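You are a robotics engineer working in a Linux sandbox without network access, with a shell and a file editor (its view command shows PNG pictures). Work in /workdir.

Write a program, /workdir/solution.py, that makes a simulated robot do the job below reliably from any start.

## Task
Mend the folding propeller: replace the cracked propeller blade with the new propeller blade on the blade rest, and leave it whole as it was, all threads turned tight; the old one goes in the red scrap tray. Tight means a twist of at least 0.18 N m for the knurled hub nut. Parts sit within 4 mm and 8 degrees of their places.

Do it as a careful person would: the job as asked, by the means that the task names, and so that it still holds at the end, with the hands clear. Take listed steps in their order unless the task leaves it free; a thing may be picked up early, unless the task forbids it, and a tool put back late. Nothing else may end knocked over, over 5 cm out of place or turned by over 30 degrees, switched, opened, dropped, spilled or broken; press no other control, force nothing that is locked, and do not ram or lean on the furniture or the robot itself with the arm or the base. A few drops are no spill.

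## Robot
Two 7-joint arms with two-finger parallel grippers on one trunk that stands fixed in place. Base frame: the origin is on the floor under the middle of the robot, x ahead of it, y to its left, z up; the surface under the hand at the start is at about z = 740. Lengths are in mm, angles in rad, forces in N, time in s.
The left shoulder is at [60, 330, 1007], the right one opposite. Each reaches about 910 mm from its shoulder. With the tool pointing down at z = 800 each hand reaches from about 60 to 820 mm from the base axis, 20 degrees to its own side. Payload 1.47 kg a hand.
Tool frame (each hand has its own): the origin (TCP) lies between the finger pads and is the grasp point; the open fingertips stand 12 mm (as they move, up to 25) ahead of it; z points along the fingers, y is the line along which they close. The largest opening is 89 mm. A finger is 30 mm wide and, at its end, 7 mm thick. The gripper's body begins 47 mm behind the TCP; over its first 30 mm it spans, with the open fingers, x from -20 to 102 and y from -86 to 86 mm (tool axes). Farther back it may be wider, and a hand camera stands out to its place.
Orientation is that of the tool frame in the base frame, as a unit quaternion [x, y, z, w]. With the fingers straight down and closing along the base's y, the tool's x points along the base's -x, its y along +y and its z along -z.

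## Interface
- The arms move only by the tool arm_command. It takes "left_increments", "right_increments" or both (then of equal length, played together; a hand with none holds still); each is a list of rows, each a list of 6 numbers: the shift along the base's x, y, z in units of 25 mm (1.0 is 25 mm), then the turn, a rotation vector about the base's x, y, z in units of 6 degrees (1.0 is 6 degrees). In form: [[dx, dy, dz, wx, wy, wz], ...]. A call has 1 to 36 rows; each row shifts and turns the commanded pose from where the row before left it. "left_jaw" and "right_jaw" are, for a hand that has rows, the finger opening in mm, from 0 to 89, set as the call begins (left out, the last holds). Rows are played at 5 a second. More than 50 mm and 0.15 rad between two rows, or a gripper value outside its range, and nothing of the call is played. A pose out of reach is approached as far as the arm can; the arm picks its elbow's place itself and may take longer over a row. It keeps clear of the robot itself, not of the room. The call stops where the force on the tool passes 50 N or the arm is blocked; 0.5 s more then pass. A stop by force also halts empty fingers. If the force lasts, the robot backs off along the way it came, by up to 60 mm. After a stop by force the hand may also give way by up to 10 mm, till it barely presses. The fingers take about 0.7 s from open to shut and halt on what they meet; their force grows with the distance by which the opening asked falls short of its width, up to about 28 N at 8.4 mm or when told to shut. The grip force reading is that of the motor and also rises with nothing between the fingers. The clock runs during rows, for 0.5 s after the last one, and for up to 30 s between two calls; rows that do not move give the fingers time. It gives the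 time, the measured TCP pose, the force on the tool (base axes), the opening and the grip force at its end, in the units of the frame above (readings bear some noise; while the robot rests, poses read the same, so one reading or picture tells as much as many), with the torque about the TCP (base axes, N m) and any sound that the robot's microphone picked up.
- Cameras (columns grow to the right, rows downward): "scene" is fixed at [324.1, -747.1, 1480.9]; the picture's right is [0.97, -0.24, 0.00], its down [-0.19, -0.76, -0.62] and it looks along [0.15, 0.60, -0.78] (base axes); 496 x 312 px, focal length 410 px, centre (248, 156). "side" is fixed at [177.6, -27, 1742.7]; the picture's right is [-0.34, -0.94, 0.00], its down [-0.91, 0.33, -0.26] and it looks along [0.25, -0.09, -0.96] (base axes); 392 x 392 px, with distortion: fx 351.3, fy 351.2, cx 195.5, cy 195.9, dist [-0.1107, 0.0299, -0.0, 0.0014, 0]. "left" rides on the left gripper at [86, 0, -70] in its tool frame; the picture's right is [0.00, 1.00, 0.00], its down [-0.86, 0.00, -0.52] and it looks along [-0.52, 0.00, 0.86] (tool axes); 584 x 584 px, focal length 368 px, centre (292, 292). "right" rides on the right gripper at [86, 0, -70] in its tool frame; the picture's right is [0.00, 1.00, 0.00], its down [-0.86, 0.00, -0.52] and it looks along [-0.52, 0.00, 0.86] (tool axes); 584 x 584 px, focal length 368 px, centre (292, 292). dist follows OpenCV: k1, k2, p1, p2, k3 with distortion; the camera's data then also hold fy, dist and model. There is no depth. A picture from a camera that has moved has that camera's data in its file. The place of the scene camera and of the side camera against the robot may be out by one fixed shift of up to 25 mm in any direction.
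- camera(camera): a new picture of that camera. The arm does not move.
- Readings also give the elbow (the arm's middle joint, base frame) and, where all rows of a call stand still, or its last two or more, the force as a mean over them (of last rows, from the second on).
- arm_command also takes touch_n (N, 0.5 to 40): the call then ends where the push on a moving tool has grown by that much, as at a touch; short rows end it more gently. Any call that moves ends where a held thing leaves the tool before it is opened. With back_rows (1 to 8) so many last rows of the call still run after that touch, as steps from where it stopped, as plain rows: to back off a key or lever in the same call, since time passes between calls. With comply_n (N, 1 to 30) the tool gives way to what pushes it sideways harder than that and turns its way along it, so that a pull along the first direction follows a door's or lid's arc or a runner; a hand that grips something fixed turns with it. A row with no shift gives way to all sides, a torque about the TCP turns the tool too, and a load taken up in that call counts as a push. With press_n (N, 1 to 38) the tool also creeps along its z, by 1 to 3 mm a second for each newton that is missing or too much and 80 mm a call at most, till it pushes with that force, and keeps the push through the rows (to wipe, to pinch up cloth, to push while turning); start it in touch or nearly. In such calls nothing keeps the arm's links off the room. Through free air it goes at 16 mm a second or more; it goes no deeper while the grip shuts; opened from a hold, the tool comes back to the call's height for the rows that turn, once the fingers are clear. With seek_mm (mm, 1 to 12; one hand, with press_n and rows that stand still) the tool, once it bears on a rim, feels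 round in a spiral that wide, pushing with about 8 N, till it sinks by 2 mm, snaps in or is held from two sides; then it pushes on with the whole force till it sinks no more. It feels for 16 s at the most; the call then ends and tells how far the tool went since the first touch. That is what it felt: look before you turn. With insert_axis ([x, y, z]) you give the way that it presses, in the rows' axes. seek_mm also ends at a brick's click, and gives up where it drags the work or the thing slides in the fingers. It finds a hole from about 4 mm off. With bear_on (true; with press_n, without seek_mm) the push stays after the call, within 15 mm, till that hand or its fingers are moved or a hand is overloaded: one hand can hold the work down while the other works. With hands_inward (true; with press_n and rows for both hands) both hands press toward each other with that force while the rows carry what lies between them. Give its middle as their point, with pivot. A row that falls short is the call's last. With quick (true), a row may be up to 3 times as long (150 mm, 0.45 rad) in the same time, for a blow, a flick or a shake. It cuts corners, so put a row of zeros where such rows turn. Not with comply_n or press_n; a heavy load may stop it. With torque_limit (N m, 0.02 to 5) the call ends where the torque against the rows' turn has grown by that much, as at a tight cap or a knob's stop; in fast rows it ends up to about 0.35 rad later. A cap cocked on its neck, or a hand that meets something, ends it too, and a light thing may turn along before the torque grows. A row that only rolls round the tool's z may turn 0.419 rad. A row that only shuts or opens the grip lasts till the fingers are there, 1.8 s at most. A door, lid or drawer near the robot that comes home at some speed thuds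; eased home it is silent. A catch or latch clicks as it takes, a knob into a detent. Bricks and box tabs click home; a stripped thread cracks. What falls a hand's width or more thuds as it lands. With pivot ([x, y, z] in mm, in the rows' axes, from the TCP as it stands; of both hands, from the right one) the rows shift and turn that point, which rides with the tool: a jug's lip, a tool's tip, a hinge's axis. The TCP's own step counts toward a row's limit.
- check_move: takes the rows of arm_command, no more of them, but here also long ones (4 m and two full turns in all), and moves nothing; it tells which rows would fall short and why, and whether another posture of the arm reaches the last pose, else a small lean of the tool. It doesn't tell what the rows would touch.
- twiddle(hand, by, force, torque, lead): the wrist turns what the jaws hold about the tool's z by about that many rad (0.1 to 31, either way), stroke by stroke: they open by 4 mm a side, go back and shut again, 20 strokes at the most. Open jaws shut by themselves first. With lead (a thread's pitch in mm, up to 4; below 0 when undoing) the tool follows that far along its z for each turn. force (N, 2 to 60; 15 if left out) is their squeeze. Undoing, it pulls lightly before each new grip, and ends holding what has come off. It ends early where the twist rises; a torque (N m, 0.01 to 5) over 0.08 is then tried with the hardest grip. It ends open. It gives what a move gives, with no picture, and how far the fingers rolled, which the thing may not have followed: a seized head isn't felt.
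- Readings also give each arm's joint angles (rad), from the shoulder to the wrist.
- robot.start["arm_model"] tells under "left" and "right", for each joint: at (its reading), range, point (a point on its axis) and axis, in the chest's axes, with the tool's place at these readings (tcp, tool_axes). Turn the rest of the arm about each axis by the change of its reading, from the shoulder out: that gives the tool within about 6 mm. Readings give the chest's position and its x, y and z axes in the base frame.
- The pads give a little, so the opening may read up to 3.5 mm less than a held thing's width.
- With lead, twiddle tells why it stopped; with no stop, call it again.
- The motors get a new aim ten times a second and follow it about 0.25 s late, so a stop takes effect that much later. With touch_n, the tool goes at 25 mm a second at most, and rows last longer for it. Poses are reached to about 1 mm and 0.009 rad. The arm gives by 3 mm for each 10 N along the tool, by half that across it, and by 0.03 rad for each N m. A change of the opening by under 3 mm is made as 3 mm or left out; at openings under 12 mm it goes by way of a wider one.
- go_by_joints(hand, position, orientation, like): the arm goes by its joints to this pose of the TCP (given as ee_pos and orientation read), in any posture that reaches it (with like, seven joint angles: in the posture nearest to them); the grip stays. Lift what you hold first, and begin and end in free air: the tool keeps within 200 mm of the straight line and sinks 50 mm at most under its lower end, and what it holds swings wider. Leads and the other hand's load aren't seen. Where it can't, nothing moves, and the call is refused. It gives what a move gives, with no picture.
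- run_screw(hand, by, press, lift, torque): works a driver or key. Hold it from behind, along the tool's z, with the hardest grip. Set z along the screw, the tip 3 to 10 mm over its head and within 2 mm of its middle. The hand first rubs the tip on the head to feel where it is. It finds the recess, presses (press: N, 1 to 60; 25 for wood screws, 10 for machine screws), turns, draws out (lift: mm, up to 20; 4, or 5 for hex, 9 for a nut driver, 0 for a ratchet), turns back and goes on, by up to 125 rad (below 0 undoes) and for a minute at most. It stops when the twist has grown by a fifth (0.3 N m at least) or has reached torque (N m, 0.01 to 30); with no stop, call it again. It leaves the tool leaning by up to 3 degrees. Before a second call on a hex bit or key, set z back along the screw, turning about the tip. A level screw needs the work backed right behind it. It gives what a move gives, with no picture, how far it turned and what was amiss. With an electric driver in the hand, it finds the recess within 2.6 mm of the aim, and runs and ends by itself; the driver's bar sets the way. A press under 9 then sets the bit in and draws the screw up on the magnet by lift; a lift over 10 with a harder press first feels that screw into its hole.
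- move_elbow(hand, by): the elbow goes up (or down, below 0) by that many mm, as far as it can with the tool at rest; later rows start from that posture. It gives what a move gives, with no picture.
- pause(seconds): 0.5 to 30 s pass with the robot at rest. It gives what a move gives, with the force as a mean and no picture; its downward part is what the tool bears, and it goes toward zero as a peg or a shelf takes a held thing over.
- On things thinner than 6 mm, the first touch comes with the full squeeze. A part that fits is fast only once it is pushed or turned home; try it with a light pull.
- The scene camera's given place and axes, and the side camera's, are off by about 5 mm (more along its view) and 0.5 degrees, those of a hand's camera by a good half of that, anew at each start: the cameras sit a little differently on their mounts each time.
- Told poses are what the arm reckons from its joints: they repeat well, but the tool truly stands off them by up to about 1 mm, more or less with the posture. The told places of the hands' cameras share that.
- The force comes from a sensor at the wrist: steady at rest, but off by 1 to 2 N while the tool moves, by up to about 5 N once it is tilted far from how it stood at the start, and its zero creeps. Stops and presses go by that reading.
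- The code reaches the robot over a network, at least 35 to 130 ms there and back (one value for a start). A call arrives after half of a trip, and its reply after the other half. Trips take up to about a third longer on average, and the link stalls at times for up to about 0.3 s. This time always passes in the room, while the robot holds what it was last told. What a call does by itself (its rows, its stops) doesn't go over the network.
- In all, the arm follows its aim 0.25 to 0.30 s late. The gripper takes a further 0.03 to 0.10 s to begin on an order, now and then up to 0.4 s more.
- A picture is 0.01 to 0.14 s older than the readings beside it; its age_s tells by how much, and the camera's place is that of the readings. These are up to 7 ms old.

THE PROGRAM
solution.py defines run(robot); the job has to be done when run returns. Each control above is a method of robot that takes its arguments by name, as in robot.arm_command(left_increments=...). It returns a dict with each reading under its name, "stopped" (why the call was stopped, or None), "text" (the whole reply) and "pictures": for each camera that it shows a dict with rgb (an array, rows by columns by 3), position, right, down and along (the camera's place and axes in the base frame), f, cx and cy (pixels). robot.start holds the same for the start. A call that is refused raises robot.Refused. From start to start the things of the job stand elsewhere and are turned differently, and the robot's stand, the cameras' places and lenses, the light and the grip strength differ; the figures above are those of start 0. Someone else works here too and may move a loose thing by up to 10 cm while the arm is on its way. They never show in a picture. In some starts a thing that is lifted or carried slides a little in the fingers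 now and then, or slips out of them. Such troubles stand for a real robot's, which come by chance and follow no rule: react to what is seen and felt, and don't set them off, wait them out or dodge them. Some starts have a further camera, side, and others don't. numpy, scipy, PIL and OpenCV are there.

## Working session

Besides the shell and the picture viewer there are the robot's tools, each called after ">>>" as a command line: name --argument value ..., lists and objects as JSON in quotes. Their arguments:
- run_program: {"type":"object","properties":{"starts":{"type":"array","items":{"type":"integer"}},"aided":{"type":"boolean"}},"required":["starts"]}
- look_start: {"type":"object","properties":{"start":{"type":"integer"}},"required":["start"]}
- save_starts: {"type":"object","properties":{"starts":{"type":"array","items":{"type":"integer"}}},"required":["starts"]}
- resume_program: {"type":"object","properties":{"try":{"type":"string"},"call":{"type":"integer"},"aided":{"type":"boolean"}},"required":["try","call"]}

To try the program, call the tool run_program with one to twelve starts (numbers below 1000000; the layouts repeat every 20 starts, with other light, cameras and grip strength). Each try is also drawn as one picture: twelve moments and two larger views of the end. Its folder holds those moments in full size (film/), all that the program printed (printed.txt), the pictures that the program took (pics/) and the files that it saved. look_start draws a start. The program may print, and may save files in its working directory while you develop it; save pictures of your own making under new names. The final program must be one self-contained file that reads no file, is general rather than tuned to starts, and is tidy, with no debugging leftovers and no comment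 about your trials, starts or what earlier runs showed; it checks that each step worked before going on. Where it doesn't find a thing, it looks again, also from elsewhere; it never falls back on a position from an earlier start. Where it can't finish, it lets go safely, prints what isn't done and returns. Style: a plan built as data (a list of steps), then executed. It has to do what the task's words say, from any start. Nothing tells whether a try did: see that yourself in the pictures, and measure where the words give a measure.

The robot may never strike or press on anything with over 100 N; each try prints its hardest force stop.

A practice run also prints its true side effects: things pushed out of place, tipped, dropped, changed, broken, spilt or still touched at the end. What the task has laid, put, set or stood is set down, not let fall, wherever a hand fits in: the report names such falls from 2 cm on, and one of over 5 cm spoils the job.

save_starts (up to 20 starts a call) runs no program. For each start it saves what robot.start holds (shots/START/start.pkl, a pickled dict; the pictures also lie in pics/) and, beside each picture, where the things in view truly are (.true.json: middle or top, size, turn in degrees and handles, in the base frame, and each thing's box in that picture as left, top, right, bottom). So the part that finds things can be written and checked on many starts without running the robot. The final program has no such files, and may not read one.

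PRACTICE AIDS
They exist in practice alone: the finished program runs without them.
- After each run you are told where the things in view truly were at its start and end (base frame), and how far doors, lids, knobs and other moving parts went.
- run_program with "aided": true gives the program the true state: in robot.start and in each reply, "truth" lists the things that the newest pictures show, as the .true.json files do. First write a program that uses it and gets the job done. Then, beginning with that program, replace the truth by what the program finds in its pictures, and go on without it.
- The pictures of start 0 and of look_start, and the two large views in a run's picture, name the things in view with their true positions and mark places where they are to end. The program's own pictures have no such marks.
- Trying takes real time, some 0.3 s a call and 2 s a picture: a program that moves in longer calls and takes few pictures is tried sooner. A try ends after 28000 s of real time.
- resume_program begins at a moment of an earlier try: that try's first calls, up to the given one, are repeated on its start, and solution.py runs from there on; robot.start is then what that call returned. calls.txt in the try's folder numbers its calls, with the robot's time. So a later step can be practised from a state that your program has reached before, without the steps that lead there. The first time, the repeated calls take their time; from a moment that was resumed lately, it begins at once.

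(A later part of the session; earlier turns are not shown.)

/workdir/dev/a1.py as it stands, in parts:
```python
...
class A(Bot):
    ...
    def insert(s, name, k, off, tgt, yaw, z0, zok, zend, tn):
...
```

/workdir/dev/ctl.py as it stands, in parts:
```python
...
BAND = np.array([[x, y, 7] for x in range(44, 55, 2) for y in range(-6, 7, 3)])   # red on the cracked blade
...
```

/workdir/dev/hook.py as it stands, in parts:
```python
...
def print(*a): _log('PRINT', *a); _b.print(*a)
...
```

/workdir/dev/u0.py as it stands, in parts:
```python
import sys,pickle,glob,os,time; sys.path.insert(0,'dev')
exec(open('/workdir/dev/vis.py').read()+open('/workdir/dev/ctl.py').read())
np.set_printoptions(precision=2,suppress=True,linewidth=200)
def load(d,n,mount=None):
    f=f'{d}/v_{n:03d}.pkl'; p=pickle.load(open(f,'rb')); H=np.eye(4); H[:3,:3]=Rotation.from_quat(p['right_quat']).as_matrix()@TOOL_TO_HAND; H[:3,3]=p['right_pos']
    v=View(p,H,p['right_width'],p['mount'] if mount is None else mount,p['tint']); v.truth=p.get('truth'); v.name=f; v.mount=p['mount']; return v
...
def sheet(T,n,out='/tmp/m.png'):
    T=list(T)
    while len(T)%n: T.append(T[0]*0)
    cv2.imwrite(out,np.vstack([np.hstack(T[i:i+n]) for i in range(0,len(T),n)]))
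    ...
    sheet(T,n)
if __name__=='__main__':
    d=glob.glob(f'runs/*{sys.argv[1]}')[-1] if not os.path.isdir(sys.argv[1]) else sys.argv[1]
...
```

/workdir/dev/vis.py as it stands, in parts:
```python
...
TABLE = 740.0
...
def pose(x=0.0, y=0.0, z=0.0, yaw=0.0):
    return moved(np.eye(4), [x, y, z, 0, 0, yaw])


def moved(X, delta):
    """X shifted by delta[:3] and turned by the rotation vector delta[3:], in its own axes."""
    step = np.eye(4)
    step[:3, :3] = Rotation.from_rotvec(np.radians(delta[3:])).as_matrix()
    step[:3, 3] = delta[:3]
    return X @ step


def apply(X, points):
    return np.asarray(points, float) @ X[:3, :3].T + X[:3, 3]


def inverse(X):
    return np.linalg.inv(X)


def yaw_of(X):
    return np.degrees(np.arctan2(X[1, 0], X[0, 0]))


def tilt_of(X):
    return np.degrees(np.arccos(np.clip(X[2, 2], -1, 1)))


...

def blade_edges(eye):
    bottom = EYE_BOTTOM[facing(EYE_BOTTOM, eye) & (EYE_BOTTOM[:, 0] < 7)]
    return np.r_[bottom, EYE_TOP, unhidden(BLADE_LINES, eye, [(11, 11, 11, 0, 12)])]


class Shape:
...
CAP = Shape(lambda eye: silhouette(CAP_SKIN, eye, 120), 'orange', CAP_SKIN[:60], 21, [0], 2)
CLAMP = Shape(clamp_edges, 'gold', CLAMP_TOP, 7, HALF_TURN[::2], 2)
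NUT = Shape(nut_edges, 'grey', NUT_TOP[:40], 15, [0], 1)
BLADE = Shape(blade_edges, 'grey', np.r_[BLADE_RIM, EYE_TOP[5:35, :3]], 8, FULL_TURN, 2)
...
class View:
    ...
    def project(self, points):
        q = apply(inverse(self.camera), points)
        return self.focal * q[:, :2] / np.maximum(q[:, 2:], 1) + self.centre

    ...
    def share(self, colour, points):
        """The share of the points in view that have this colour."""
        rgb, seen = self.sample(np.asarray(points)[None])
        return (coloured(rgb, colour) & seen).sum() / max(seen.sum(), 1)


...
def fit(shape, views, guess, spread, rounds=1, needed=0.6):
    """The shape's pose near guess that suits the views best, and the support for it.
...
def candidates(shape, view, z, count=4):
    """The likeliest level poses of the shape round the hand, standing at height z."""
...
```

>>> run_program --starts '[100,101,102,103,104,105,106,107,108,109]' --aided true

```text
start 100: the program ran to its end; ended at 463 s after 162 calls; force stops 0; side effects: fp cracked was dropped, not set down; picture: runs/019_start100/film.png
truly, at the start (base frame, mm): motor stand middle [456.0, -118.0, 795.0], turned -82.0 degrees; propeller blade middle [375.0, -393.0, 753.0], turned -88.0 degrees; propeller blade middle [441.0, -12.0, 804.0], turned 98.0 degrees; blade clamp middle [456.0, -118.0, 817.0], turned -82.0 degrees; spinner cap middle [456.0, -118.0, 842.0], turned -82.0 degrees; cracked propeller blade middle [470.0, -224.0, 804.0], turned -82.0 degrees; red scrap tray top [395.0, 152.0, 744.0], turned -78.0 degrees; red scrap tray middle [395.0, 152.0, 755.0], turned -78.0 degrees; blade rest middle [375.0, -398.0, 751.0], turned -88.0 degrees
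truly, at the end (base frame, mm): motor stand middle [456.0, -118.0, 795.0], turned -82.0 degrees; propeller blade middle [420.0, -224.0, 753.0], turned -84.0 degrees; propeller blade middle [442.0, -13.0, 800.0], turned 97.0 degrees; blade clamp middle [538.0, -155.0, 754.0], turned -77.0 degrees; knurled hub nut middle [588.0, -98.0, 747.0], turned 168.0 degrees; spinner cap middle [605.0, 12.0, 763.0], turned -82.0 degrees; cracked propeller blade middle [468.0, -218.0, 783.0], turned -86.0 degrees; red scrap tray top [395.0, 152.0, 744.0], turned -78.0 degrees; blade rest middle [375.0, -398.0, 751.0], turned -88.0 degrees; leaflet middle [780.0, -247.0, 873.0], turned -90.0 degrees; red scrap tray middle [395.0, 152.0, 755.0], turned -78.0 degrees

start 101: the program ran to its end; ended at 460 s after 150 calls; force stops 0; side effects: fp spinner on the floor; picture: runs/019_start101/film.png
truly, at the start (base frame, mm): motor stand middle [540.0, -175.0, 795.0], turned -70.0 degrees; propeller blade middle [334.0, -400.0, 751.0], turned -89.0 degrees; propeller blade middle [504.0, -75.0, 804.0], turned 110.0 degrees; blade clamp middle [540.0, -175.0, 817.0], turned -70.0 degrees; spinner cap middle [540.0, -175.0, 842.0], turned -70.0 degrees; cracked propeller blade middle [576.0, -275.0, 804.0], turned -70.0 degrees; red scrap tray top [316.0, 225.0, 744.0], turned -85.0 degrees; red scrap tray middle [316.0, 225.0, 755.0], turned -85.0 degrees; leaflet middle [756.0, -106.0, 873.0], turned -91.0 degrees; blade rest middle [369.0, -362.0, 751.0], turned -103.0 degrees; chequered cloth middle [788.0, 269.0, 768.0], its own corners [[675.0, 327.0, 747.0], [690.0, 249.0, 743.0], [851.0, 146.0, 749.0], [941.0, 263.0, 756.0]], 20% lying open
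truly, at the end (base frame, mm): motor stand middle [540.0, -175.0, 795.0], turned -71.0 degrees; propeller blade middle [572.0, -272.0, 778.0], turned -83.0 degrees; propeller blade middle [504.0, -75.0, 800.0], turned 109.0 degrees; blade clamp middle [443.0, -184.0, 747.0], turned 4.0 degrees; knurled hub nut middle [585.0, -170.0, 787.0], turned -74.0 degrees; spinner cap middle [747.0, -425.0, 23.0], turned -159.0 degrees; cracked propeller blade middle [537.0, -257.0, 760.0], turned 16.0 degrees; red scrap tray top [316.0, 225.0, 744.0], turned -85.0 degrees; leaflet middle [756.0, -106.0, 873.0], turned -91.0 degrees; blade rest middle [368.0, -362.0, 751.0], turned -102.0 degrees

start 102: the program ran to its end; ended at 460 s after 163 calls; force stops 0; side effects: none; picture: runs/019_start102/film.png
truly, at the start (base frame, mm): motor stand middle [343.0, -52.0, 795.0], turned -106.0 degrees; propeller blade middle [330.0, -268.0, 753.0], turned -99.0 degrees; propeller blade middle [372.0, 51.0, 804.0], turned 74.0 degrees; blade clamp middle [343.0, -52.0, 817.0], turned -106.0 degrees; spinner cap middle [343.0, -52.0, 842.0], turned -106.0 degrees; cracked propeller blade middle [314.0, -154.0, 804.0], turned -106.0 degrees; red scrap tray top [347.0, 217.0, 744.0], turned -80.0 degrees; red scrap tray middle [347.0, 217.0, 755.0], turned -80.0 degrees; blade rest middle [328.0, -274.0, 751.0], turned -99.0 degrees; leaflet middle [761.0, -41.0, 873.0], turned -95.0 degrees
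truly, at the end (base frame, mm): motor stand middle [343.0, -52.0, 795.0], turned -106.0 degrees; propeller blade middle [395.0, -170.0, 744.0], turned -96.0 degrees; propeller blade middle [403.0, 33.0, 800.0], turned 48.0 degrees; blade clamp middle [149.0, 153.0, 68.0], turned 172.0 degrees; knurled hub nut middle [465.0, 23.0, 747.0], turned -79.0 degrees; spinner cap middle [509.0, -72.0, 763.0], turned -135.0 degrees; cracked propeller blade middle [324.0, -153.0, 753.0], turned -133.0 degrees; red scrap tray top [347.0, 217.0, 744.0], turned -80.0 degrees; blade rest middle [328.0, -274.0, 751.0], turned -99.0 degrees; red scrap tray middle [347.0, 217.0, 755.0], turned -80.0 degrees

start 103: the program ran to its end; ended at 627 s after 120 calls; force stops 0; side effects: fp nut on the floor; fp spinner is still touched; picture: runs/019_start103/film.png
truly, at the start (base frame, mm): motor stand middle [414.0, -231.0, 795.0], turned -87.0 degrees; propeller blade middle [406.0, -477.0, 753.0], turned -116.0 degrees; propeller blade middle [409.0, -124.0, 804.0], turned 93.0 degrees; blade clamp middle [414.0, -231.0, 817.0], turned -87.0 degrees; spinner cap middle [414.0, -231.0, 842.0], turned -87.0 degrees; cracked propeller blade middle [419.0, -337.0, 804.0], turned -87.0 degrees; red scrap tray top [362.0, 43.0, 744.0], turned -87.0 degrees; blade rest middle [403.0, -482.0, 751.0], turned -116.0 degrees; red scrap tray middle [362.0, 43.0, 755.0], turned -87.0 degrees
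truly, at the end (base frame, mm): motor stand middle [414.0, -231.0, 795.0], turned -87.0 degrees; propeller blade middle [406.0, -477.0, 753.0], turned -116.0 degrees; propeller blade middle [409.0, -125.0, 804.0], turned 92.0 degrees; blade clamp middle [414.0, -231.0, 817.0], turned -86.0 degrees; spinner cap middle [85.0, 67.0, 161.0], turned 153.0 degrees; cracked propeller blade middle [420.0, -337.0, 804.0], turned -86.0 degrees; red scrap tray top [362.0, 43.0, 744.0], turned -87.0 degrees; blade rest middle [403.0, -482.0, 751.0], turned -116.0 degrees; leaflet middle [787.0, -345.0, 873.0], turned -96.0 degrees

start 104: the program ran to its end; ended at 501 s after 170 calls; force stops 0; side effects: none; picture: runs/019_start104/film.png
truly, at the start (base frame, mm): motor stand middle [334.0, -205.0, 795.0], turned -100.0 degrees; propeller blade middle [291.0, -423.0, 753.0], turned -61.0 degrees; propeller blade middle [353.0, -101.0, 804.0], turned 80.0 degrees; blade clamp middle [334.0, -205.0, 817.0], turned -100.0 degrees; spinner cap middle [334.0, -205.0, 842.0], turned -100.0 degrees; cracked propeller blade middle [315.0, -310.0, 804.0], turned -100.0 degrees; red scrap tray top [286.0, 43.0, 744.0], turned -97.0 degrees; blade rest middle [293.0, -428.0, 751.0], turned -61.0 degrees; red scrap tray middle [286.0, 43.0, 755.0], turned -97.0 degrees; leaflet middle [700.0, -228.0, 873.0], turned -110.0 degrees; chequered cloth middle [738.0, 169.0, 768.0], its own corners [[625.0, 227.0, 747.0], [640.0, 149.0, 743.0], [801.0, 45.0, 749.0], [891.0, 163.0, 756.0]], 20% lying open; orange t-shirt middle [704.0, -659.0, 786.0], its own corners (two of the hem, then the upper outer ends) [[802.0, -702.0, 742.0], [770.0, -683.0, 741.0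], [800.0, -619.0, 770.0], [800.0, -633.0, 744.0]], the middle of its top edge [645.0, -637.0, 819.0], 12% lying open
truly, at the end (base frame, mm): motor stand middle [334.0, -205.0, 795.0], turned -100.0 degrees; propeller blade middle [291.0, -300.0, 756.0], turned -92.0 degrees; propeller blade middle [353.0, -101.0, 800.0], turned 80.0 degrees; blade clamp middle [252.0, -191.0, 755.0], turned -15.0 degrees; knurled hub nut middle [417.0, -103.0, 747.0], turned -111.0 degrees; spinner cap middle [485.0, -120.0, 763.0], turned -132.0 degrees; cracked propeller blade middle [343.0, -310.0, 800.0], turned -80.0 degrees; red scrap tray top [286.0, 43.0, 744.0], turned -97.0 degrees; blade rest middle [293.0, -428.0, 751.0], turned -61.0 degrees; red scrap tray middle [286.0, 43.0, 755.0], turned -97.0 degrees; leaflet middle [700.0, -228.0, 873.0], turned -110.0 degrees

start 105: the program ran to its end; ended at 948 s after 196 calls; force stops 0; side effects: fp cracked was dropped, not set down; picture: runs/019_start105/film.png
truly, at the start (base frame, mm): motor stand middle [506.0, -180.0, 795.0], turned -89.0 degrees; propeller blade middle [276.0, -357.0, 753.0], turned -106.0 degrees; propeller blade middle [504.0, -74.0, 804.0], turned 91.0 degrees; blade clamp middle [506.0, -180.0, 817.0], turned -89.0 degrees; spinner cap middle [506.0, -180.0, 842.0], turned -89.0 degrees; cracked propeller blade middle [507.0, -287.0, 804.0], turned -89.0 degrees; red scrap tray top [273.0, 174.0, 744.0], turned -97.0 degrees; blade rest middle [274.0, -362.0, 751.0], turned -106.0 degrees; red scrap tray middle [273.0, 174.0, 755.0], turned -97.0 degrees; leaflet middle [739.0, -90.0, 873.0], turned -88.0 degrees; orange t-shirt middle [704.0, -558.0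, 786.0], its own corners (two of the hem, then the upper outer ends) [[802.0, -601.0, 742.0], [770.0, -583.0, 741.0], [801.0, -519.0, 770.0], [800.0, -533.0, 744.0]], the middle of its top edge [645.0, -537.0, 819.0], 12% lying open
truly, at the end (base frame, mm): motor stand middle [505.0, -181.0, 795.0], turned -88.0 degrees; propeller blade middle [579.0, -291.0, 744.0], turned -108.0 degrees; propeller blade middle [503.0, -74.0, 800.0], turned 91.0 degrees; blade clamp middle [447.0, 83.0, 747.0], turned -89.0 degrees; knurled hub nut middle [448.0, 84.0, 761.0], turned -87.0 degrees; spinner cap middle [328.0, -168.0, 763.0], turned -89.0 degrees; cracked propeller blade middle [509.0, -286.0, 752.0], turned -118.0 degrees; red scrap tray top [273.0, 174.0, 744.0], turned -97.0 degrees; leaflet middle [739.0, -90.0, 873.0], turned -88.0 degrees; blade rest middle [273.0, -362.0, 751.0], turned -106.0 degrees

start 106: the program ran to its end; ended at 497 s after 171 calls; force stops 0; side effects: none; picture: runs/019_start106/film.png
truly, at the start (base frame, mm): motor stand middle [598.0, -174.0, 795.0], turned -103.0 degrees; propeller blade middle [348.0, -337.0, 744.0], turned -120.0 degrees; propeller blade middle [622.0, -70.0, 804.0], turned 77.0 degrees; blade clamp middle [598.0, -174.0, 817.0], turned -103.0 degrees; spinner cap middle [598.0, -174.0, 842.0], turned -103.0 degrees; cracked propeller blade middle [574.0, -277.0, 804.0], turned -103.0 degrees; red scrap tray top [388.0, 74.0, 744.0], turned -90.0 degrees; red scrap tray middle [388.0, 74.0, 755.0], turned -90.0 degrees; blade rest middle [400.0, -463.0, 751.0], turned -115.0 degrees
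truly, at the end (base frame, mm): motor stand middle [598.0, -174.0, 795.0], turned -103.0 degrees; propeller blade middle [567.0, -274.0, 777.0], turned -98.0 degrees; propeller blade middle [622.0, -70.0, 800.0], turned 77.0 degrees; blade clamp middle [568.0, -553.0, 747.0], turned -103.0 degrees; knurled hub nut middle [554.0, -157.0, 761.0], turned -140.0 degrees; spinner cap middle [568.0, 72.0, 763.0], turned -104.0 degrees; cracked propeller blade middle [484.0, -226.0, 744.0], turned -35.0 degrees; red scrap tray top [388.0, 74.0, 744.0], turned -90.0 degrees; leaflet middle [817.0, -291.0, 873.0], turned -96.0 degrees; blade rest middle [400.0, -463.0, 751.0], turned -115.0 degrees; red scrap tray middle [388.0, 74.0, 755.0], turned -90.0 degrees

start 107: the program ran to its end; ended at 462 s after 161 calls; force stops 0; side effects: fp spinner on the floor; fp cracked was dropped, not set down; picture: runs/019_start107/film.png
truly, at the start (base frame, mm): motor stand middle [384.0, -132.0, 795.0], turned -103.0 degrees; propeller blade middle [407.0, -381.0, 753.0], turned -92.0 degrees; propeller blade middle [408.0, -29.0, 804.0], turned 77.0 degrees; blade clamp middle [384.0, -132.0, 817.0], turned -103.0 degrees; spinner cap middle [384.0, -132.0, 842.0], turned -103.0 degrees; cracked propeller blade middle [359.0, -236.0, 804.0], turned -103.0 degrees; red scrap tray top [392.0, 135.0, 744.0], turned -70.0 degrees; red scrap tray middle [392.0, 135.0, 755.0], turned -70.0 degrees; blade rest middle [406.0, -386.0, 751.0], turned -92.0 degrees
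truly, at the end (base frame, mm): motor stand middle [384.0, -132.0, 795.0], turned -103.0 degrees; propeller blade middle [383.0, -240.0, 753.0], turned -109.0 degrees; propeller blade middle [409.0, -29.0, 800.0], turned 77.0 degrees; blade clamp middle [569.0, -133.0, 747.0], turned -103.0 degrees; knurled hub nut middle [418.0, -90.0, 761.0], turned -108.0 degrees; spinner cap middle [479.0, -51.0, 22.0], turned -144.0 degrees; cracked propeller blade middle [354.0, -231.0, 777.0], turned -97.0 degrees; red scrap tray top [392.0, 135.0, 744.0], turned -70.0 degrees; blade rest middle [407.0, -386.0, 751.0], turned -93.0 degrees; red scrap tray middle [392.0, 135.0, 755.0], turned -70.0 degrees

start 108: the program ran to its end; ended at 543 s after 172 calls; force stops 0; side effects: none; picture: runs/019_start108/film.png
truly, at the start (base frame, mm): motor stand middle [431.0, -351.0, 795.0], turned -44.0 degrees; propeller blade middle [288.0, -494.0, 753.0], turned -90.0 degrees; propeller blade middle [354.0, -277.0, 804.0], turned 136.0 degrees; blade clamp middle [431.0, -351.0, 817.0], turned -44.0 degrees; spinner cap middle [431.0, -351.0, 842.0], turned -44.0 degrees; cracked propeller blade middle [508.0, -425.0, 804.0], turned -44.0 degrees; red scrap tray top [298.0, 36.0, 744.0], turned -84.0 degrees; blade rest middle [287.0, -500.0, 751.0], turned -90.0 degrees; red scrap tray middle [298.0, 36.0, 755.0], turned -84.0 degrees; orange t-shirt middle [704.0, -709.0, 786.0], its own corners (two of the hem, then the upper outer ends) [[802.0, -752.0, 742.0], [770.0, -733.0, 741.0], [800.0, -669.0, 770.0], [800.0, -683.0, 744.0]], the middle of its top edge [645.0, -687.0, 819.0], 12% lying open; chequered cloth middle [738.0, 119.0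, 768.0], its own corners [[625.0, 177.0, 747.0], [640.0, 99.0, 743.0], [801.0, -5.0, 749.0], [891.0, 113.0, 756.0]], 20% lying open
truly, at the end (base frame, mm): motor stand middle [431.0, -351.0, 795.0], turned -44.0 degrees; propeller blade middle [559.0, -381.0, 744.0], turned -88.0 degrees; propeller blade middle [355.0, -277.0, 800.0], turned 136.0 degrees; blade clamp middle [515.0, -328.0, 751.0], turned -75.0 degrees; knurled hub nut middle [290.0, -393.0, 760.0], turned -113.0 degrees; spinner cap middle [557.0, -229.0, 763.0], turned -35.0 degrees; cracked propeller blade middle [480.0, -443.0, 801.0], turned -68.0 degrees; red scrap tray top [298.0, 36.0, 744.0], turned -84.0 degrees; blade rest middle [286.0, -500.0, 751.0], turned -89.0 degrees; leaflet middle [746.0, -313.0, 873.0], turned -96.0 degrees

start 109: the program ran to its end; ended at 468 s after 163 calls; force stops 0; side effects: none; picture: runs/019_start109/film.png
truly, at the start (base frame, mm): motor stand middle [484.0, -220.0, 795.0], turned -91.0 degrees; propeller blade middle [346.0, -145.0, 749.0], turned 116.0 degrees; propeller blade middle [486.0, -114.0, 804.0], turned 89.0 degrees; blade clamp middle [484.0, -220.0, 817.0], turned -91.0 degrees; spinner cap middle [484.0, -220.0, 842.0], turned -91.0 degrees; cracked propeller blade middle [482.0, -327.0, 804.0], turned -91.0 degrees; red scrap tray top [321.0, 256.0, 744.0], turned -79.0 degrees; blade rest middle [333.0, -271.0, 751.0], turned -95.0 degrees; red scrap tray middle [321.0, 256.0, 755.0], turned -79.0 degrees; leaflet middle [717.0, -40.0, 873.0], turned -91.0 degrees
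truly, at the end (base frame, mm): motor stand middle [484.0, -221.0, 795.0], turned -91.0 degrees; propeller blade middle [468.0, -345.0, 753.0], turned -82.0 degrees; propeller blade middle [485.0, -114.0, 800.0], turned 89.0 degrees; blade clamp middle [412.0, 1.0, 747.0], turned -61.0 degrees; knurled hub nut middle [406.0, -162.0, 747.0], turned 131.0 degrees; spinner cap middle [277.0, -626.0, 762.0], turned 152.0 degrees; cracked propeller blade middle [491.0, -301.0, 756.0], turned -177.0 degrees; red scrap tray top [321.0, 256.0, 744.0], turned -79.0 degrees; blade rest middle [333.0, -271.0, 751.0], turned -95.0 degrees; leaflet middle [717.0, -40.0, 873.0], turned -91.0 degrees; orange t-shirt middle [754.0, -508.0, 786.0], its own corners (two of the hem, then the upper outer ends) [[852.0, -551.0, 742.0], [820.0, -533.0, 741.0], [850.0, -469.0, 770.0], [850.0, -483.0, 744.0]], the middle of its top edge [695.0, -487.0, 819.0], 12% lying open
```

```bash
cd /workdir && python - <<'E'
import glob,re,ast,numpy as np
R={}
for d in sorted(glob.glob('runs/019_*')):
    L=open(d+'/log.txt').read().split('\n')
    st=[l for l in L if 'mount' in l][0]; S=[float(x) for x in st.split('stand [')[1].strip(' ]').split()]
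    for i,l in enumerate(L):
        if l.startswith('DROP'):
            head,T=l.split(' [',1); T=ast.literal_eval('['+T); name=' '.join(head.split()[1:3])
            nxt=[m for m in L[i+1:] if m.startswith(('WAS','TROUBLE','== drop'))][:1]
            o=[]
            for t in T:
                c=np.array(t['centre'])-S[:3]; a=np.radians(S[5]); x=c[0]*np.cos(a)+c[1]*np.sin(a); y=-c[0]*np.sin(a)+c[1]*np.cos(a)
                if name=='new blade' and x<-50 and c[2]>55: continue
                o.append(f"({x:.0f},{y:.0f},{c[2]:.0f}) yaw {(t['yaw']-S[5]+180)%360-180:.0f} tilt {t['tilt']}")
            R.setdefault(name,[]).append(f"{d[-3:]} {' '.join(head.split()[3:])} {o} {nxt[0][:50] if nxt and not nxt[0].startswith('==') else ''}")
for k,v in R.items(): print(k); print('\n'.join('   '+x for x in v))
E
```

```text
spinner cap
   100 centred pics 14 15 ['(1,1,103) yaw 0 tilt 0'] WAS ON HUB
   101 r=30 pics 14 15 ['(305,111,-717) yaw -89 tilt 0'] 
   102 centred pics 14 15 ['(-0,0,103) yaw -0 tilt 0'] WAS ON HUB
   103 r=22 pics 14 15 ['(-313,-316,-579) yaw -120 tilt 106'] 
   104 centred pics 14 15 ['(1,-1,103) yaw -2 tilt 0'] WAS ON HUB
   105 centred pics 14 15 ['(-0,1,103) yaw -1 tilt 0'] WAS ON HUB
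   106 centred pics 14 15 ['(1,-1,103) yaw -1 tilt 0'] WAS ON HUB
   107 r=35 pics 14 15 ['(-102,74,-718) yaw -40 tilt 139'] 
   108 centred pics 14 15 ['(1,-1,103) yaw 3 tilt 0'] WAS ON HUB
   109 r=27 pics 14 15 ['(408,-199,22) yaw -117 tilt 139'] 
hub nut
   100 r=47 pics 20 21 ['(-1,134,7) yaw -110 tilt 0'] 
   101 r=33 pics 19 20 ['(11,45,47) yaw -4 tilt 0'] 
   102 r=45 pics 20 21 ['(-106,97,7) yaw 27 tilt 180'] 
   103 centred pics 19 20 ['(-1,0,97) yaw 0 tilt 0'] TROUBLE2 the hub nut slipped out of the fingers
   104 r=36 pics 20 21 ['(-116,63,7) yaw -11 tilt 0'] 
   105 centred pics 20 21 ['(-0,1,97) yaw -1 tilt 0'] TROUBLE2 the fingers did not close on the hub nut
   106 r=34 pics 20 21 ['(-6,-47,21) yaw -37 tilt 0'] 
   107 r=45 pics 19 20 ['(-50,23,21) yaw -4 tilt 0'] 
   108 r=13 pics 20 21 ['(-68,-126,20) yaw -63 tilt 90'] 
   109 r=31 pics 19 20 ['(-33,-7,85) yaw -2 tilt 0'] 
blade clamp
   100 r=34 pics 25 26 ['(48,77,14) yaw 5 tilt 18'] 
   101 centred pics 24 25 ['(4,-1,111) yaw -1 tilt 44'] 
   102 r=31 pics 25 26 ['(-145,-242,-672) yaw -82 tilt 90'] 
   104 r=23 pics 25 26 ['(0,-84,15) yaw 85 tilt 13'] 
   105 centred pics 25 26 ['(-0,0,77) yaw 0 tilt 0'] WAS ON HUB
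   106 centred pics 25 26 ['(1,-1,77) yaw 0 tilt 0'] WAS ON HUB
   107 centred pics 24 25 ['(0,1,77) yaw 0 tilt 0'] WAS ON HUB
   108 r=47 pics 25 26 ['(46,74,11) yaw -31 tilt 168'] 
   109 centred pics 24 25 ['(-1,1,77) yaw 0 tilt 0'] WAS ON HUB
cracked blade
   100 centred pics 30 31 ['(101,-1,43) yaw -4 tilt 40'] 
   101 r=8 pics 29 30 ['(76,-31,20) yaw 86 tilt 164'] 
   102 r=26 pics 30 31 ['(102,9,13) yaw -27 tilt 20'] 
   105 r=0 pics 31 32 ['(111,19,12) yaw -19 tilt 163'] 
   106 r=26 pics 31 32 ['(77,-100,4) yaw 68 tilt 6'] 
   107 centred pics 30 31 ['(103,1,37) yaw 10 tilt 90'] 
   109 r=3 pics 30 31 ['(78,9,16) yaw -84 tilt 17'] 
new blade
   100 r=49 pics 36 37 ['(101,-49,13) yaw -2 tilt 21'] 
   101 centred pics 35 36 ['(102,-3,38) yaw -13 tilt 90'] 
   102 r=43 pics 36 37 ['(99,82,4) yaw 10 tilt 6'] 
   104 r=27 pics 45 46 ['(101,-26,16) yaw 8 tilt 9'] 
   105 r=20 pics 37 38 ['(112,73,4) yaw -19 tilt 175'] 
   106 centred pics 37 38 ['(105,-8,37) yaw 5 tilt 90'] 
   107 centred pics 36 37 ['(105,25,13) yaw -6 tilt 16'] 
   108 centred pics 46 47 ['(114,66,4) yaw -44 tilt 175'] 
   109 r=4 pics 36 37 ['(124,-13,13) yaw 9 tilt 11'] 
```

```bash
cd /workdir && cat > /tmp/a.py <<'E'
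import sys; sys.path.insert(0,'dev'); exec(open('dev/u0.py').read().split("if __name__")[0])
T=[]
for s,n in ((100,31),(101,30),(102,31),(105,32),(107,31),(109,31),(101,36),(105,38),(106,38),(108,47),(104,46),(101,25)):
    v=load(f'runs/019_start{s}',n); st=[t for t in v.truth if t['name']=='motor stand'][0]
    S=pose(*st['centre'][:2],740,0); L=open(f'runs/019_start{s}/log.txt').read().split('stand [')[1].split(']')[0].split(); S=pose(float(L[0]),float(L[1]),740,float(L[5]))
    c=v.project(apply(S,[[70 if n>26 else 0,0,30]]))[0]; r=140 if n>26 else 90; k=400/(2*r); M=np.array([[k,0,-k*(c[0]-r)],[0,k,-k*(c[1]-r)]])
    im=cv2.warpAffine(v.rgb[...,::-1].astype(np.uint8),M,(400,400),flags=cv2.INTER_CUBIC); cv2.putText(im,f'{s}/{n}',(2,14),0,0.5,(0,255,255),1); T.append(im)
sheet(T,4)
E
python /tmp/a.py
```

```text
(no output)
```

View /tmp/m.png

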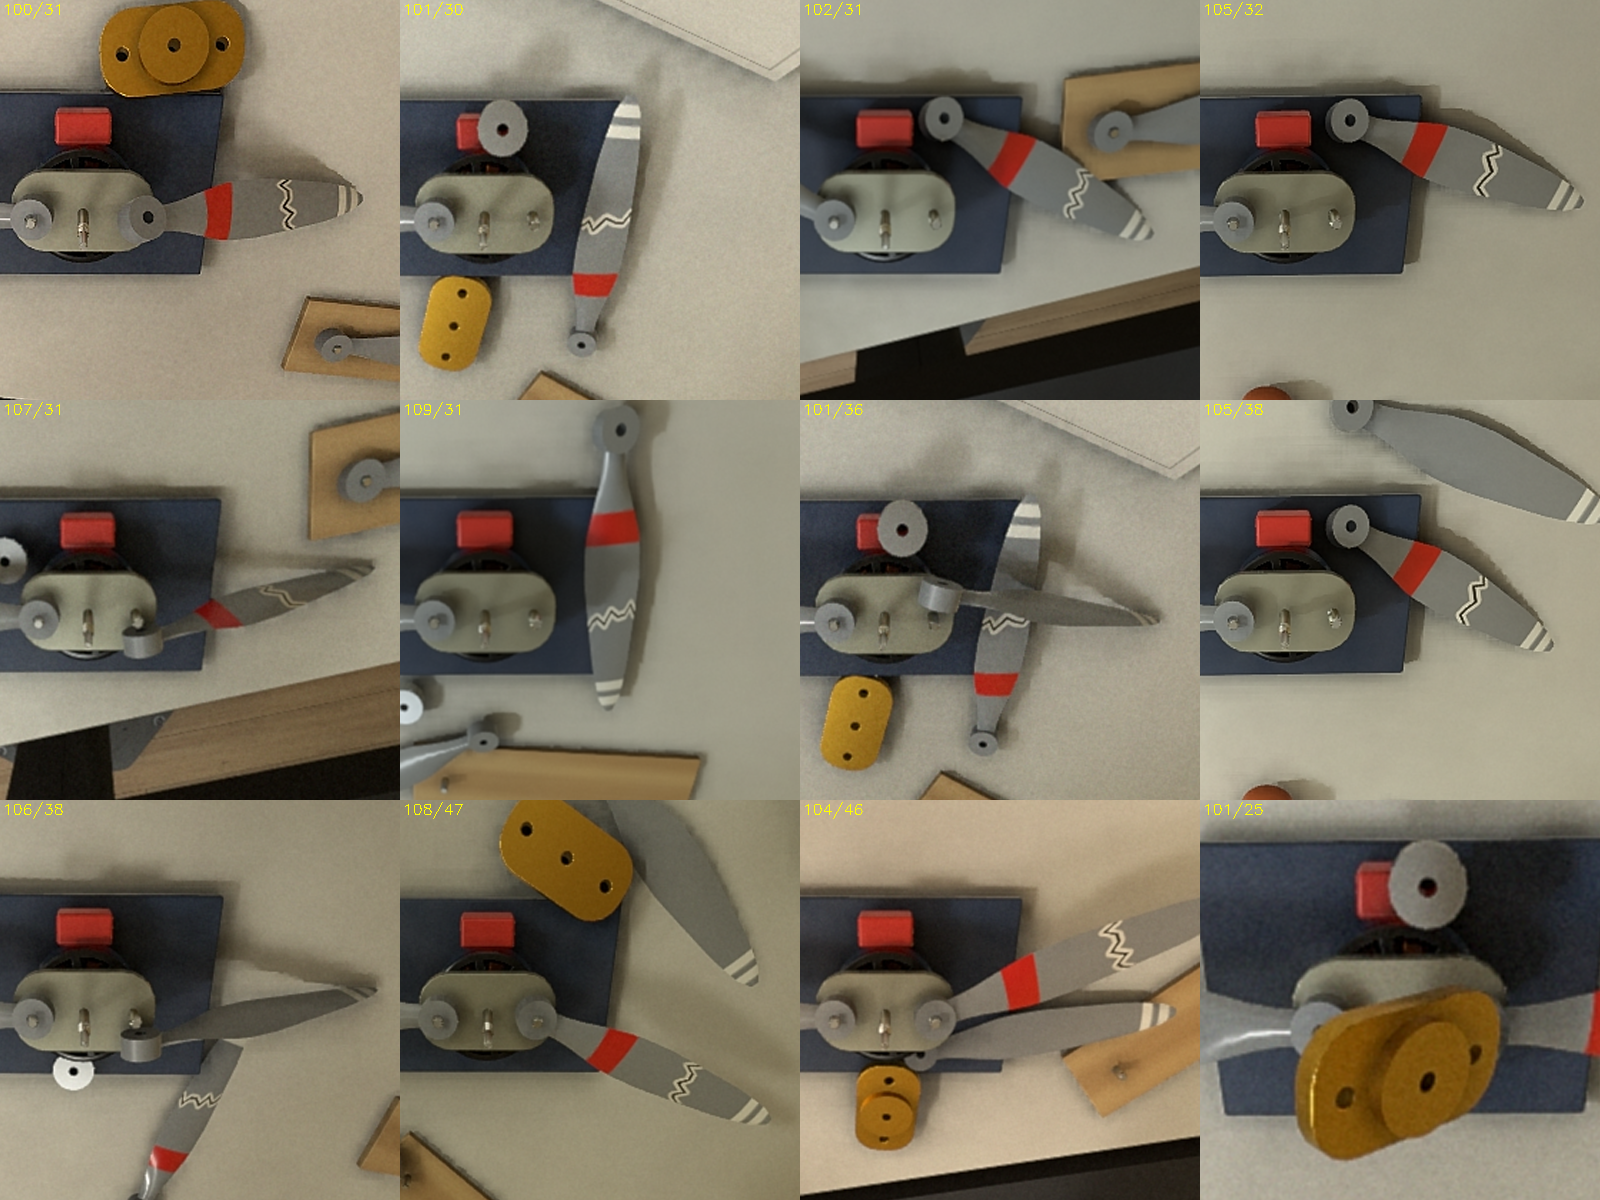

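```bash
cd /workdir && for s in 103 105; do echo == $s; awk '/DROP hub nut/,/== drop blade/' runs/019_start$s/log.txt | grep -v "PIC\|look<" | cut -c1-420 | head -16; done; grep twiddle runs/016_start55/log.txt | cut -c1-520
```

```text
== 103
DROP hub nut centred pics 19 20 [{'centre': [414.0, -231.0, 837.0], 'size': [26.0, 26.0, 15.0], 'yaw': -87.0, 'tilt': 0, 'foot_top_z': [830.0, 845.0]}]
 79 move<travel<look_from<run                    t=302 [ 414.2 -231.7  914.9   -0.    -0.3  -87.7] F=[0.1, -0.1, -0.1] w=42.1 j7=-77  
 80 feel<travel<look_from<run                    t=303 [ 414.  -231.8  905.3   -0.    -0.3  -87.7] F=[0.1, 0.4, -0.3] w=42.1 j7=-77  
    FIT NUT run pic21 s=0.92 col=1.00 X=[ 414.  -231.9  830.5    0.     0.   -87.5] d=[ 0.3  0.   2.5  0.   0.  -0. ]
 82 move<rise<travel<reach_for                   t=304 [ 414.  -232.   912.4   -0.    -0.3  -87.7] F=[-0.2, 0.3, -0.3] w=42.1 j7=-77  
 83 move<travel<reach_for<take                   t=305 [ 414.4 -232.3  912.4    0.     0.   -87.6] F=[-0.1, 0.1, -0.1] w=42.1 j7=-78  
 84 feel<reach_for<take<run                      t=308 [ 414.2 -232.5  857.3    0.     0.   -87.6] F=[0.1, 0.2, 0.2] w=42.1 j7=-77  
 85 twiddle<spin_nut<take<run                    t=378 [ 414.  -231.   859.4    0.3    0.6  -10.4] F=[-0.3, 0.0, 0.0] w=39.2 j7=-154  fingers rolled: -13.963 | strokes: 5
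 86 set_opening<let_go<spin_nut<take             t=379 [ 414.  -231.   859.4    0.3    0.6  -10.4] F=[-0.4, 0.1, 0.0] w=42.1 j7=-154  
 87 move<spin_nut<take<run                       t=380 [ 413.9 -230.9  859.4   -0.     0.1  -10.4] F=[0.0, 0.0, 0.0] w=42.1 j7=-153  
 88 twiddle<spin_nut<take<run                    t=437 [ 414.2 -231.4  860.8    0.2    0.1  -47.4] F=[0.0, 0.1, -0.3] w=37.4 j7=-117 it turns too hard, or the strokes slip, at about 0.51 N m fingers rolled: -8.116 | strokes: 5
 89 set_opening<let_go<spin_nut<take             t=438 [ 414.2 -231.4  860.8    0.2    0.1  -47.4] F=[-0.1, 0.1, -0.2] w=41.8 j7=-117  
 90 move<spin_nut<take<run                       t=439 [ 414.2 -231.4  860.8    0.2    0.1  -47.4] F=[0.0, 0.2, -0.2] w=41.8 j7=-117  
 91 twiddle<spin_nut<take<run                    t=506 [ 414.1 -231.1  862.7    0.2    0.1  -10.7] F=[0.0, -0.3, 0.1] w=38.9 j7=-153  fingers rolled: -13.265 | strokes: 5
 92 set_opening<let_go<spin_nut<take             t=507 [ 414.1 -231.1  862.7    0.2    0.1  -10.7] F=[0.1, -0.4, 0.2] w=42.1 j7=-153  
 93 move<spin_nut<take<run                       t=508 [ 414.1 -231.1  862.7    0.2    0.1  -10.7] F=[0.0, -0.3, 0.1] w=42.1 j7=-153  
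== 105
DROP hub nut centred pics 20 21 [{'centre': [506.0, -180.0, 837.0], 'size': [26.0, 26.0, 15.0], 'yaw': -90.0, 'tilt': 0, 'foot_top_z': [830.0, 845.0]}]
 91 move<travel<look_from<run                    t=339 [ 504.5 -180.   914.9   -0.2   -0.1  -89.2] F=[-0.7, -0.5, 0.2] w=42.0 j7=-71  
 92 feel<travel<look_from<run                    t=340 [ 504.8 -179.9  905.9   -0.2    0.   -89.2] F=[-0.4, -0.5, 0.2] w=42.0 j7=-70  
    FIT NUT run pic22 s=0.91 col=1.00 X=[ 505.  -180.3  830.1    0.     0.   -89.3] d=[0.2 0.1 2.1 0.  0.  0. ]
 94 move<rise<travel<reach_for                   t=341 [ 505.1 -180.   912.5   -0.2    0.   -89.2] F=[-0.5, -0.4, -0.2] w=42.0 j7=-70  
 95 move<travel<reach_for<take                   t=342 [ 505.  -180.   912.4   -0.2    0.   -89.2] F=[-0.5, -0.4, -0.2] w=42.0 j7=-70  
 96 feel<reach_for<take<run                      t=346 [ 505.2 -180.1  857.1   -0.2    0.   -89.2] F=[-0.5, -0.3, 0.1] w=42.0 j7=-68  
 97 twiddle<spin_nut<take<run                    t=415 [ 505.8 -180.4  859.3    0.2    0.    -0.8] F=[-0.4, -0.4, -0.1] w=38.8 j7=-157  fingers rolled: -14.137 | strokes: 6
 98 set_opening<let_go<spin_nut<take             t=416 [ 505.8 -180.4  859.3    0.2    0.    -0.8] F=[-0.4, -0.4, 0.0] w=42.0 j7=-157  
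 99 move<spin_nut<take<run                       t=418 [ 504.8 -180.8  859.4    0.2    0.    -0.8] F=[-0.3, -0.5, 0.1] w=42.0 j7=-157  
100 twiddle<spin_nut<take<run                    t=482 [ 505.2 -180.3  860.6    0.2    0.3   -2.5] F=[-0.5, -0.5, 0.4] w=38.8 j7=-156  fingers rolled: -12.566 | strokes: 5
101 set_opening<let_go<spin_nut<take             t=484 [ 505.2 -180.3  860.6    0.2    0.3   -2.5] F=[-0.5, -0.4, 0.5] w=42.0 j7=-156  
102 move<spin_nut<take<run                       t=485 [ 505.1 -180.1  860.6   -0.2    0.2   -2.5] F=[-0.4, -0.6, 0.3] w=42.0 j7=-155  
103 twiddle<spin_nut<take<run                    t=550 [ 505.5 -180.5  861.8    0.2    0.4   -4.2] F=[-0.6, -0.2, 0.6] w=38.8 j7=-154  fingers rolled: -12.566 | strokes: 5
104 set_opening<let_go<spin_nut<take             t=551 [ 505.5 -180.5  861.8    0.2    0.4   -4.2] F=[-0.7, -0.1, 0.6] w=41.6 j7=-154  
105 move<spin_nut<take<run                       t=552 [ 505.5 -180.5  861.8    0.2    0.4   -4.2] F=[-0.7, -0.2, 0.6] w=41.6 j7=-154  
 52 twiddle<spin_nut<take<bring                  t=150 [ 506.3 -107.4  853.3   -0.4    0.1   36.1] F=[0.3, -0.1, 0.2] w=38.9 j7=-175  fingers rolled: -14.661 | strokes: 6
 55 twiddle<spin_nut<take<bring                  t=226 [ 506.9 -107.4  855.7    0.2   -0.4   35.7] F=[0.4, 0.3, 0.1] w=38.9 j7=-175  fingers rolled: -15.708 | strokes: 6
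 58 twiddle<spin_nut<take<bring                  t=271 [ 506.  -106.9  862.4   -0.5    0.    36. ] F=[0.5, 0.2, 0.2] w=25.9 j7=-176 it has come off its thread and is still held fingers rolled: -9.425 | strokes: 4
182 twiddle<spin_nut<tighten                     t=575 [ 507.  -107.4  855.6    0.7   -0.3   46.3] F=[0.1, 0.3, 1.0] w=38.3 j7=158  fingers rolled: 19.722 | strokes: 7
185 twiddle<spin_nut<tighten                     t=637 [ 506.3 -107.6  853.9    0.3   -0.2   46.3] F=[0.1, 0.6, 0.6] w=36.5 j7=158  fingers rolled: 15.708 | strokes: 6
188 twiddle<spin_nut<tighten                     t=664 [ 506.4 -107.7  853.7    0.     0.   122.8] F=[0.4, 0.4, 0.6] w=36.5 j7=84 the twist at the wrist rose to the torque asked for fingers rolled: 2.548 | strokes: 3
```

```bash
cd /workdir && python - <<'E'
p='dev/vis.py'; s=open(p).read()
def rep(a,b):
    global s
    assert s.count(a)==1,(s.count(a),a); s=s.replace(a,b)
rep("""def blade_edges(eye):
    bottom =""","""def blade_edges(eye):
    if eye[2] < 6:                           # a blade looks the same from both its faces
        flip, shift = np.array([1, -1, -1] * 2), np.array([0, 0, 12, 0, 0, 0])
        return blade_edges(eye * flip[:3] + shift[:3]) * flip + shift
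    bottom =""")
open(p,'w').write(s)
E
cat > dev/u1.py <<'E'
import sys,ast; sys.path.insert(0,'dev'); exec(open('dev/u0.py').read().split("if __name__")[0])
SH={'spinner cap':(CAP,[0,0,23.5]),'hub nut':(NUT,[0,0,7.5]),'blade clamp':(CLAMP,[0,0,7]),'cracked blade':(BLADE,[79.5,0,6]),'new blade':(BLADE,[79.5,0,6])}
def cases():
    for d in sorted(glob.glob('runs/019_*')):
        L=open(d+'/log.txt').read().split('\n')
        st=[l for l in L if 'mount' in l][0]; S=[float(x) for x in st.split('stand [')[1].strip(' ]').split()]; S=pose(S[0],S[1],740,S[5])
        for l in L:
            if l.startswith('DROP'):
                head,T=l.split(' [',1); T=ast.literal_eval('['+T); name=' '.join(head.split()[1:3]); a,b=map(int,head.split()[-2:])
                T=[t for t in T if t['centre'][2]>700 and not (name=='new blade' and apply(inverse(S),t['centre'])[0]<-50 and t['centre'][2]>795)]
                if T and np.linalg.norm(np.array(T[0]['centre'][:2])-S[:2,3])<250: yield d,name,a,b,T[0],S
def tumbles(shape, X, view):
    """Poses that look much like the level pose X in this view, but lie higher up, aslant or on edge."""
    eye = view.camera[:3, 3]
    def slid(point, by):
        return point + (eye - point) * by / (eye[2] - point[2])
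    if shape is not BLADE:
        return [pose(*slid(X[:3, 3], by), yaw_of(X)) for by in (0, 12, 25, 40, 58, 78, 95)]
    poses = []
    root, tip = apply(X, [[0, 0, 6], [170, 0, 6]])
    for root_by, tip_by in ((0, 0), (12, 0), (0, 25), (35, 0), (65, 0)):
        a, b = slid(root, root_by), slid(tip, tip_by)
        dx, dy, dz = b - a
        Y = moved(pose(*(a + b) / 2, np.degrees(np.arctan2(dy, dx))), [0, 0, 0, 0, np.degrees(np.arctan2(-dz, np.hypot(dx, dy))), 0])
        poses += [moved(Y, [0, 0, 0, roll, 0, 0]) @ pose(-85, 0, -6) for roll in (0, -45, 45, 90)]
    return poses
def spot(shape, views, S, seat):
    spread = {id(BLADE):[5,5,6,15,5,4], id(CLAMP):[4,4,6,12,12,6]}.get(id(shape),[4,4,6,6,6,0])
    G=[Y for v in views for X in candidates(shape, v, TABLE+4) for Y in tumbles(shape, X, v)]
    F=sorted([fit(shape, views, X, spread, 0) for X in G], key=lambda f:-f[1])
    F=sorted([fit(shape, views, X, spread, 2) for X,_ in F[:4]], key=lambda f:-f[1])
    return F
def work(c):
    d,name,a,b,t,S=c; shape,mid=SH[name]; V=[load(d,a),load(d,b)]; t0=time.process_time()
    F=spot(shape,V,S,None)
    if shape is BLADE:
        F=[(X,s) for X,s in F if (V[0].share('red',apply(X,BAND))>0.15)==(name[0]=='c')] or F
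    X,s=F[0]; e=apply(X,mid)-t['centre']
    return f"{d[-3:]} {name:14s} s={s:.2f} err={e.round(0)} tilt {tilt_of(X):.0f}/{t['tilt']} true={(apply(inverse(S),t['centre'])).round(0)} cpu {time.process_time()-t0:.0f}"
if __name__=='__main__':
    from multiprocessing import Pool
    cv2.setNumThreads(1)
    C=sorted([c for c in cases() if len(sys.argv)<2 or sys.argv[1] in c[1]],key=lambda c:c[1])
    with Pool(os.cpu_count()) as p:
        for r in p.imap(work,C): print(r)
E
nproc; OMP_NUM_THREADS=1 timeout 550 python dev/u1.py 2>&1 | tail -50
```

```text
2
100 blade clamp    s=0.89 err=[-0.  0. -0.] tilt 18/18 true=[48. 77. 14.] cpu 2
101 blade clamp    s=0.38 err=[ 3. -4. -5.] tilt 18/44 true=[  4.  -1. 111.] cpu 4
104 blade clamp    s=0.85 err=[ 0.  0. -0.] tilt 13/13 true=[  0. -84.  15.] cpu 2
105 blade clamp    s=0.73 err=[-1. -0.  0.] tilt 0/0 true=[-0.  0. 77.] cpu 4
106 blade clamp    s=0.81 err=[1. 0. 1.] tilt 0/0 true=[ 1. -1. 77.] cpu 4
107 blade clamp    s=0.79 err=[-0.  0. -0.] tilt 1/0 true=[ 0.  1. 77.] cpu 4
108 blade clamp    s=0.68 err=[1. 2. 5.] tilt 12/168 true=[46. 74. 11.] cpu 4
109 blade clamp    s=0.84 err=[-1. -1.  1.] tilt 0/0 true=[-1.  1. 77.] cpu 4
100 cracked blade  s=0.90 err=[-1.  1. -1.] tilt 39/40 true=[101.  -1.  43.] cpu 8
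101 cracked blade  s=0.91 err=[-2. -1. -3.] tilt 16/164 true=[ 76. -31.  20.] cpu 6
102 cracked blade  s=0.92 err=[   5. -116.   -0.] tilt 3/20 true=[102.   9.  13.] cpu 7
105 cracked blade  s=0.89 err=[-1.  0.  0.] tilt 16/163 true=[111.  19.  12.] cpu 7
106 cracked blade  s=0.80 err=[1. 1. 1.] tilt 5/6 true=[  77. -100.    4.] cpu 9
107 cracked blade  s=0.89 err=[  46. -149.  -25.] tilt 3/90 true=[103.   1.  37.] cpu 7
109 cracked blade  s=0.88 err=[-0. -1. -0.] tilt 16/17 true=[78.  9. 16.] cpu 7
100 hub nut        s=0.64 err=[-1.  1.  0.] tilt 1/0 true=[ -1. 134.   7.] cpu 2
101 hub nut        s=0.82 err=[-1. -0. -2.] tilt 1/0 true=[11. 45. 47.] cpu 2
102 hub nut        s=0.83 err=[-1. -1. -0.] tilt 2/180 true=[-106.   97.    7.] cpu 2
103 hub nut        s=0.43 err=[  38. -153.  -55.] tilt 13/0 true=[-1.  0. 97.] cpu 2
104 hub nut        s=0.77 err=[0. 3. 0.] tilt 18/0 true=[-116.   63.    7.] cpu 2
105 hub nut        s=0.92 err=[-1. -0.  1.] tilt 1/0 true=[-0.  1. 97.] cpu 1
106 hub nut        s=0.74 err=[ 2. -0.  2.] tilt 4/0 true=[ -6. -47.  21.] cpu 2
107 hub nut        s=0.71 err=[-1.  0.  0.] tilt 11/0 true=[-50.  23.  21.] cpu 2
108 hub nut        s=0.54 err=[13. -9. 24.] tilt 18/90 true=[ -68. -126.   20.] cpu 2
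109 hub nut        s=0.58 err=[-96. -32. -74.] tilt 28/0 true=[-33.  -7.  85.] cpu 2
100 new blade      s=0.85 err=[-1.  0. -1.] tilt 22/21 true=[101. -49.  13.] cpu 7
101 new blade      s=0.69 err=[-1. -0. -3.] tilt 90/90 true=[102.  -3.  38.] cpu 9
102 new blade      s=0.82 err=[-1. -0.  0.] tilt 5/6 true=[99. 82.  4.] cpu 8
104 new blade      s=0.80 err=[ 0. -0. -1.] tilt 10/9 true=[101. -26.  16.] cpu 9
105 new blade      s=0.91 err=[-1.  0. -1.] tilt 4/175 true=[112.  73.   4.] cpu 7
106 new blade      s=0.80 err=[1. 1. 0.] tilt 90/90 true=[105.  -8.  37.] cpu 8
107 new blade      s=0.77 err=[-1. -1. -0.] tilt 16/16 true=[105.  25.  13.] cpu 9
108 new blade      s=0.87 err=[-0.  1. -0.] tilt 5/175 true=[114.  66.   4.] cpu 7
109 new blade      s=0.79 err=[ 0. -1.  0.] tilt 12/11 true=[124. -13.  13.] cpu 9
100 spinner cap    s=0.91 err=[-1.  1. -0.] tilt 0/0 true=[  1.   1. 103.] cpu 1
102 spinner cap    s=0.86 err=[-1. -0. -1.] tilt 0/0 true=[ -0.   0. 103.] cpu 2
104 spinner cap    s=0.87 err=[ 1.  0. -1.] tilt 1/0 true=[  1.  -1. 103.] cpu 2
105 spinner cap    s=0.92 err=[-1.  0. -1.] tilt 0/0 true=[ -0.   1. 103.] cpu 1
106 spinner cap    s=0.89 err=[ 0.  0. -1.] tilt 1/0 true=[  1.  -1. 103.] cpu 1
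108 spinner cap    s=0.91 err=[-0.  1. -0.] tilt 0/0 true=[  1.  -1. 103.] cpu 2
```

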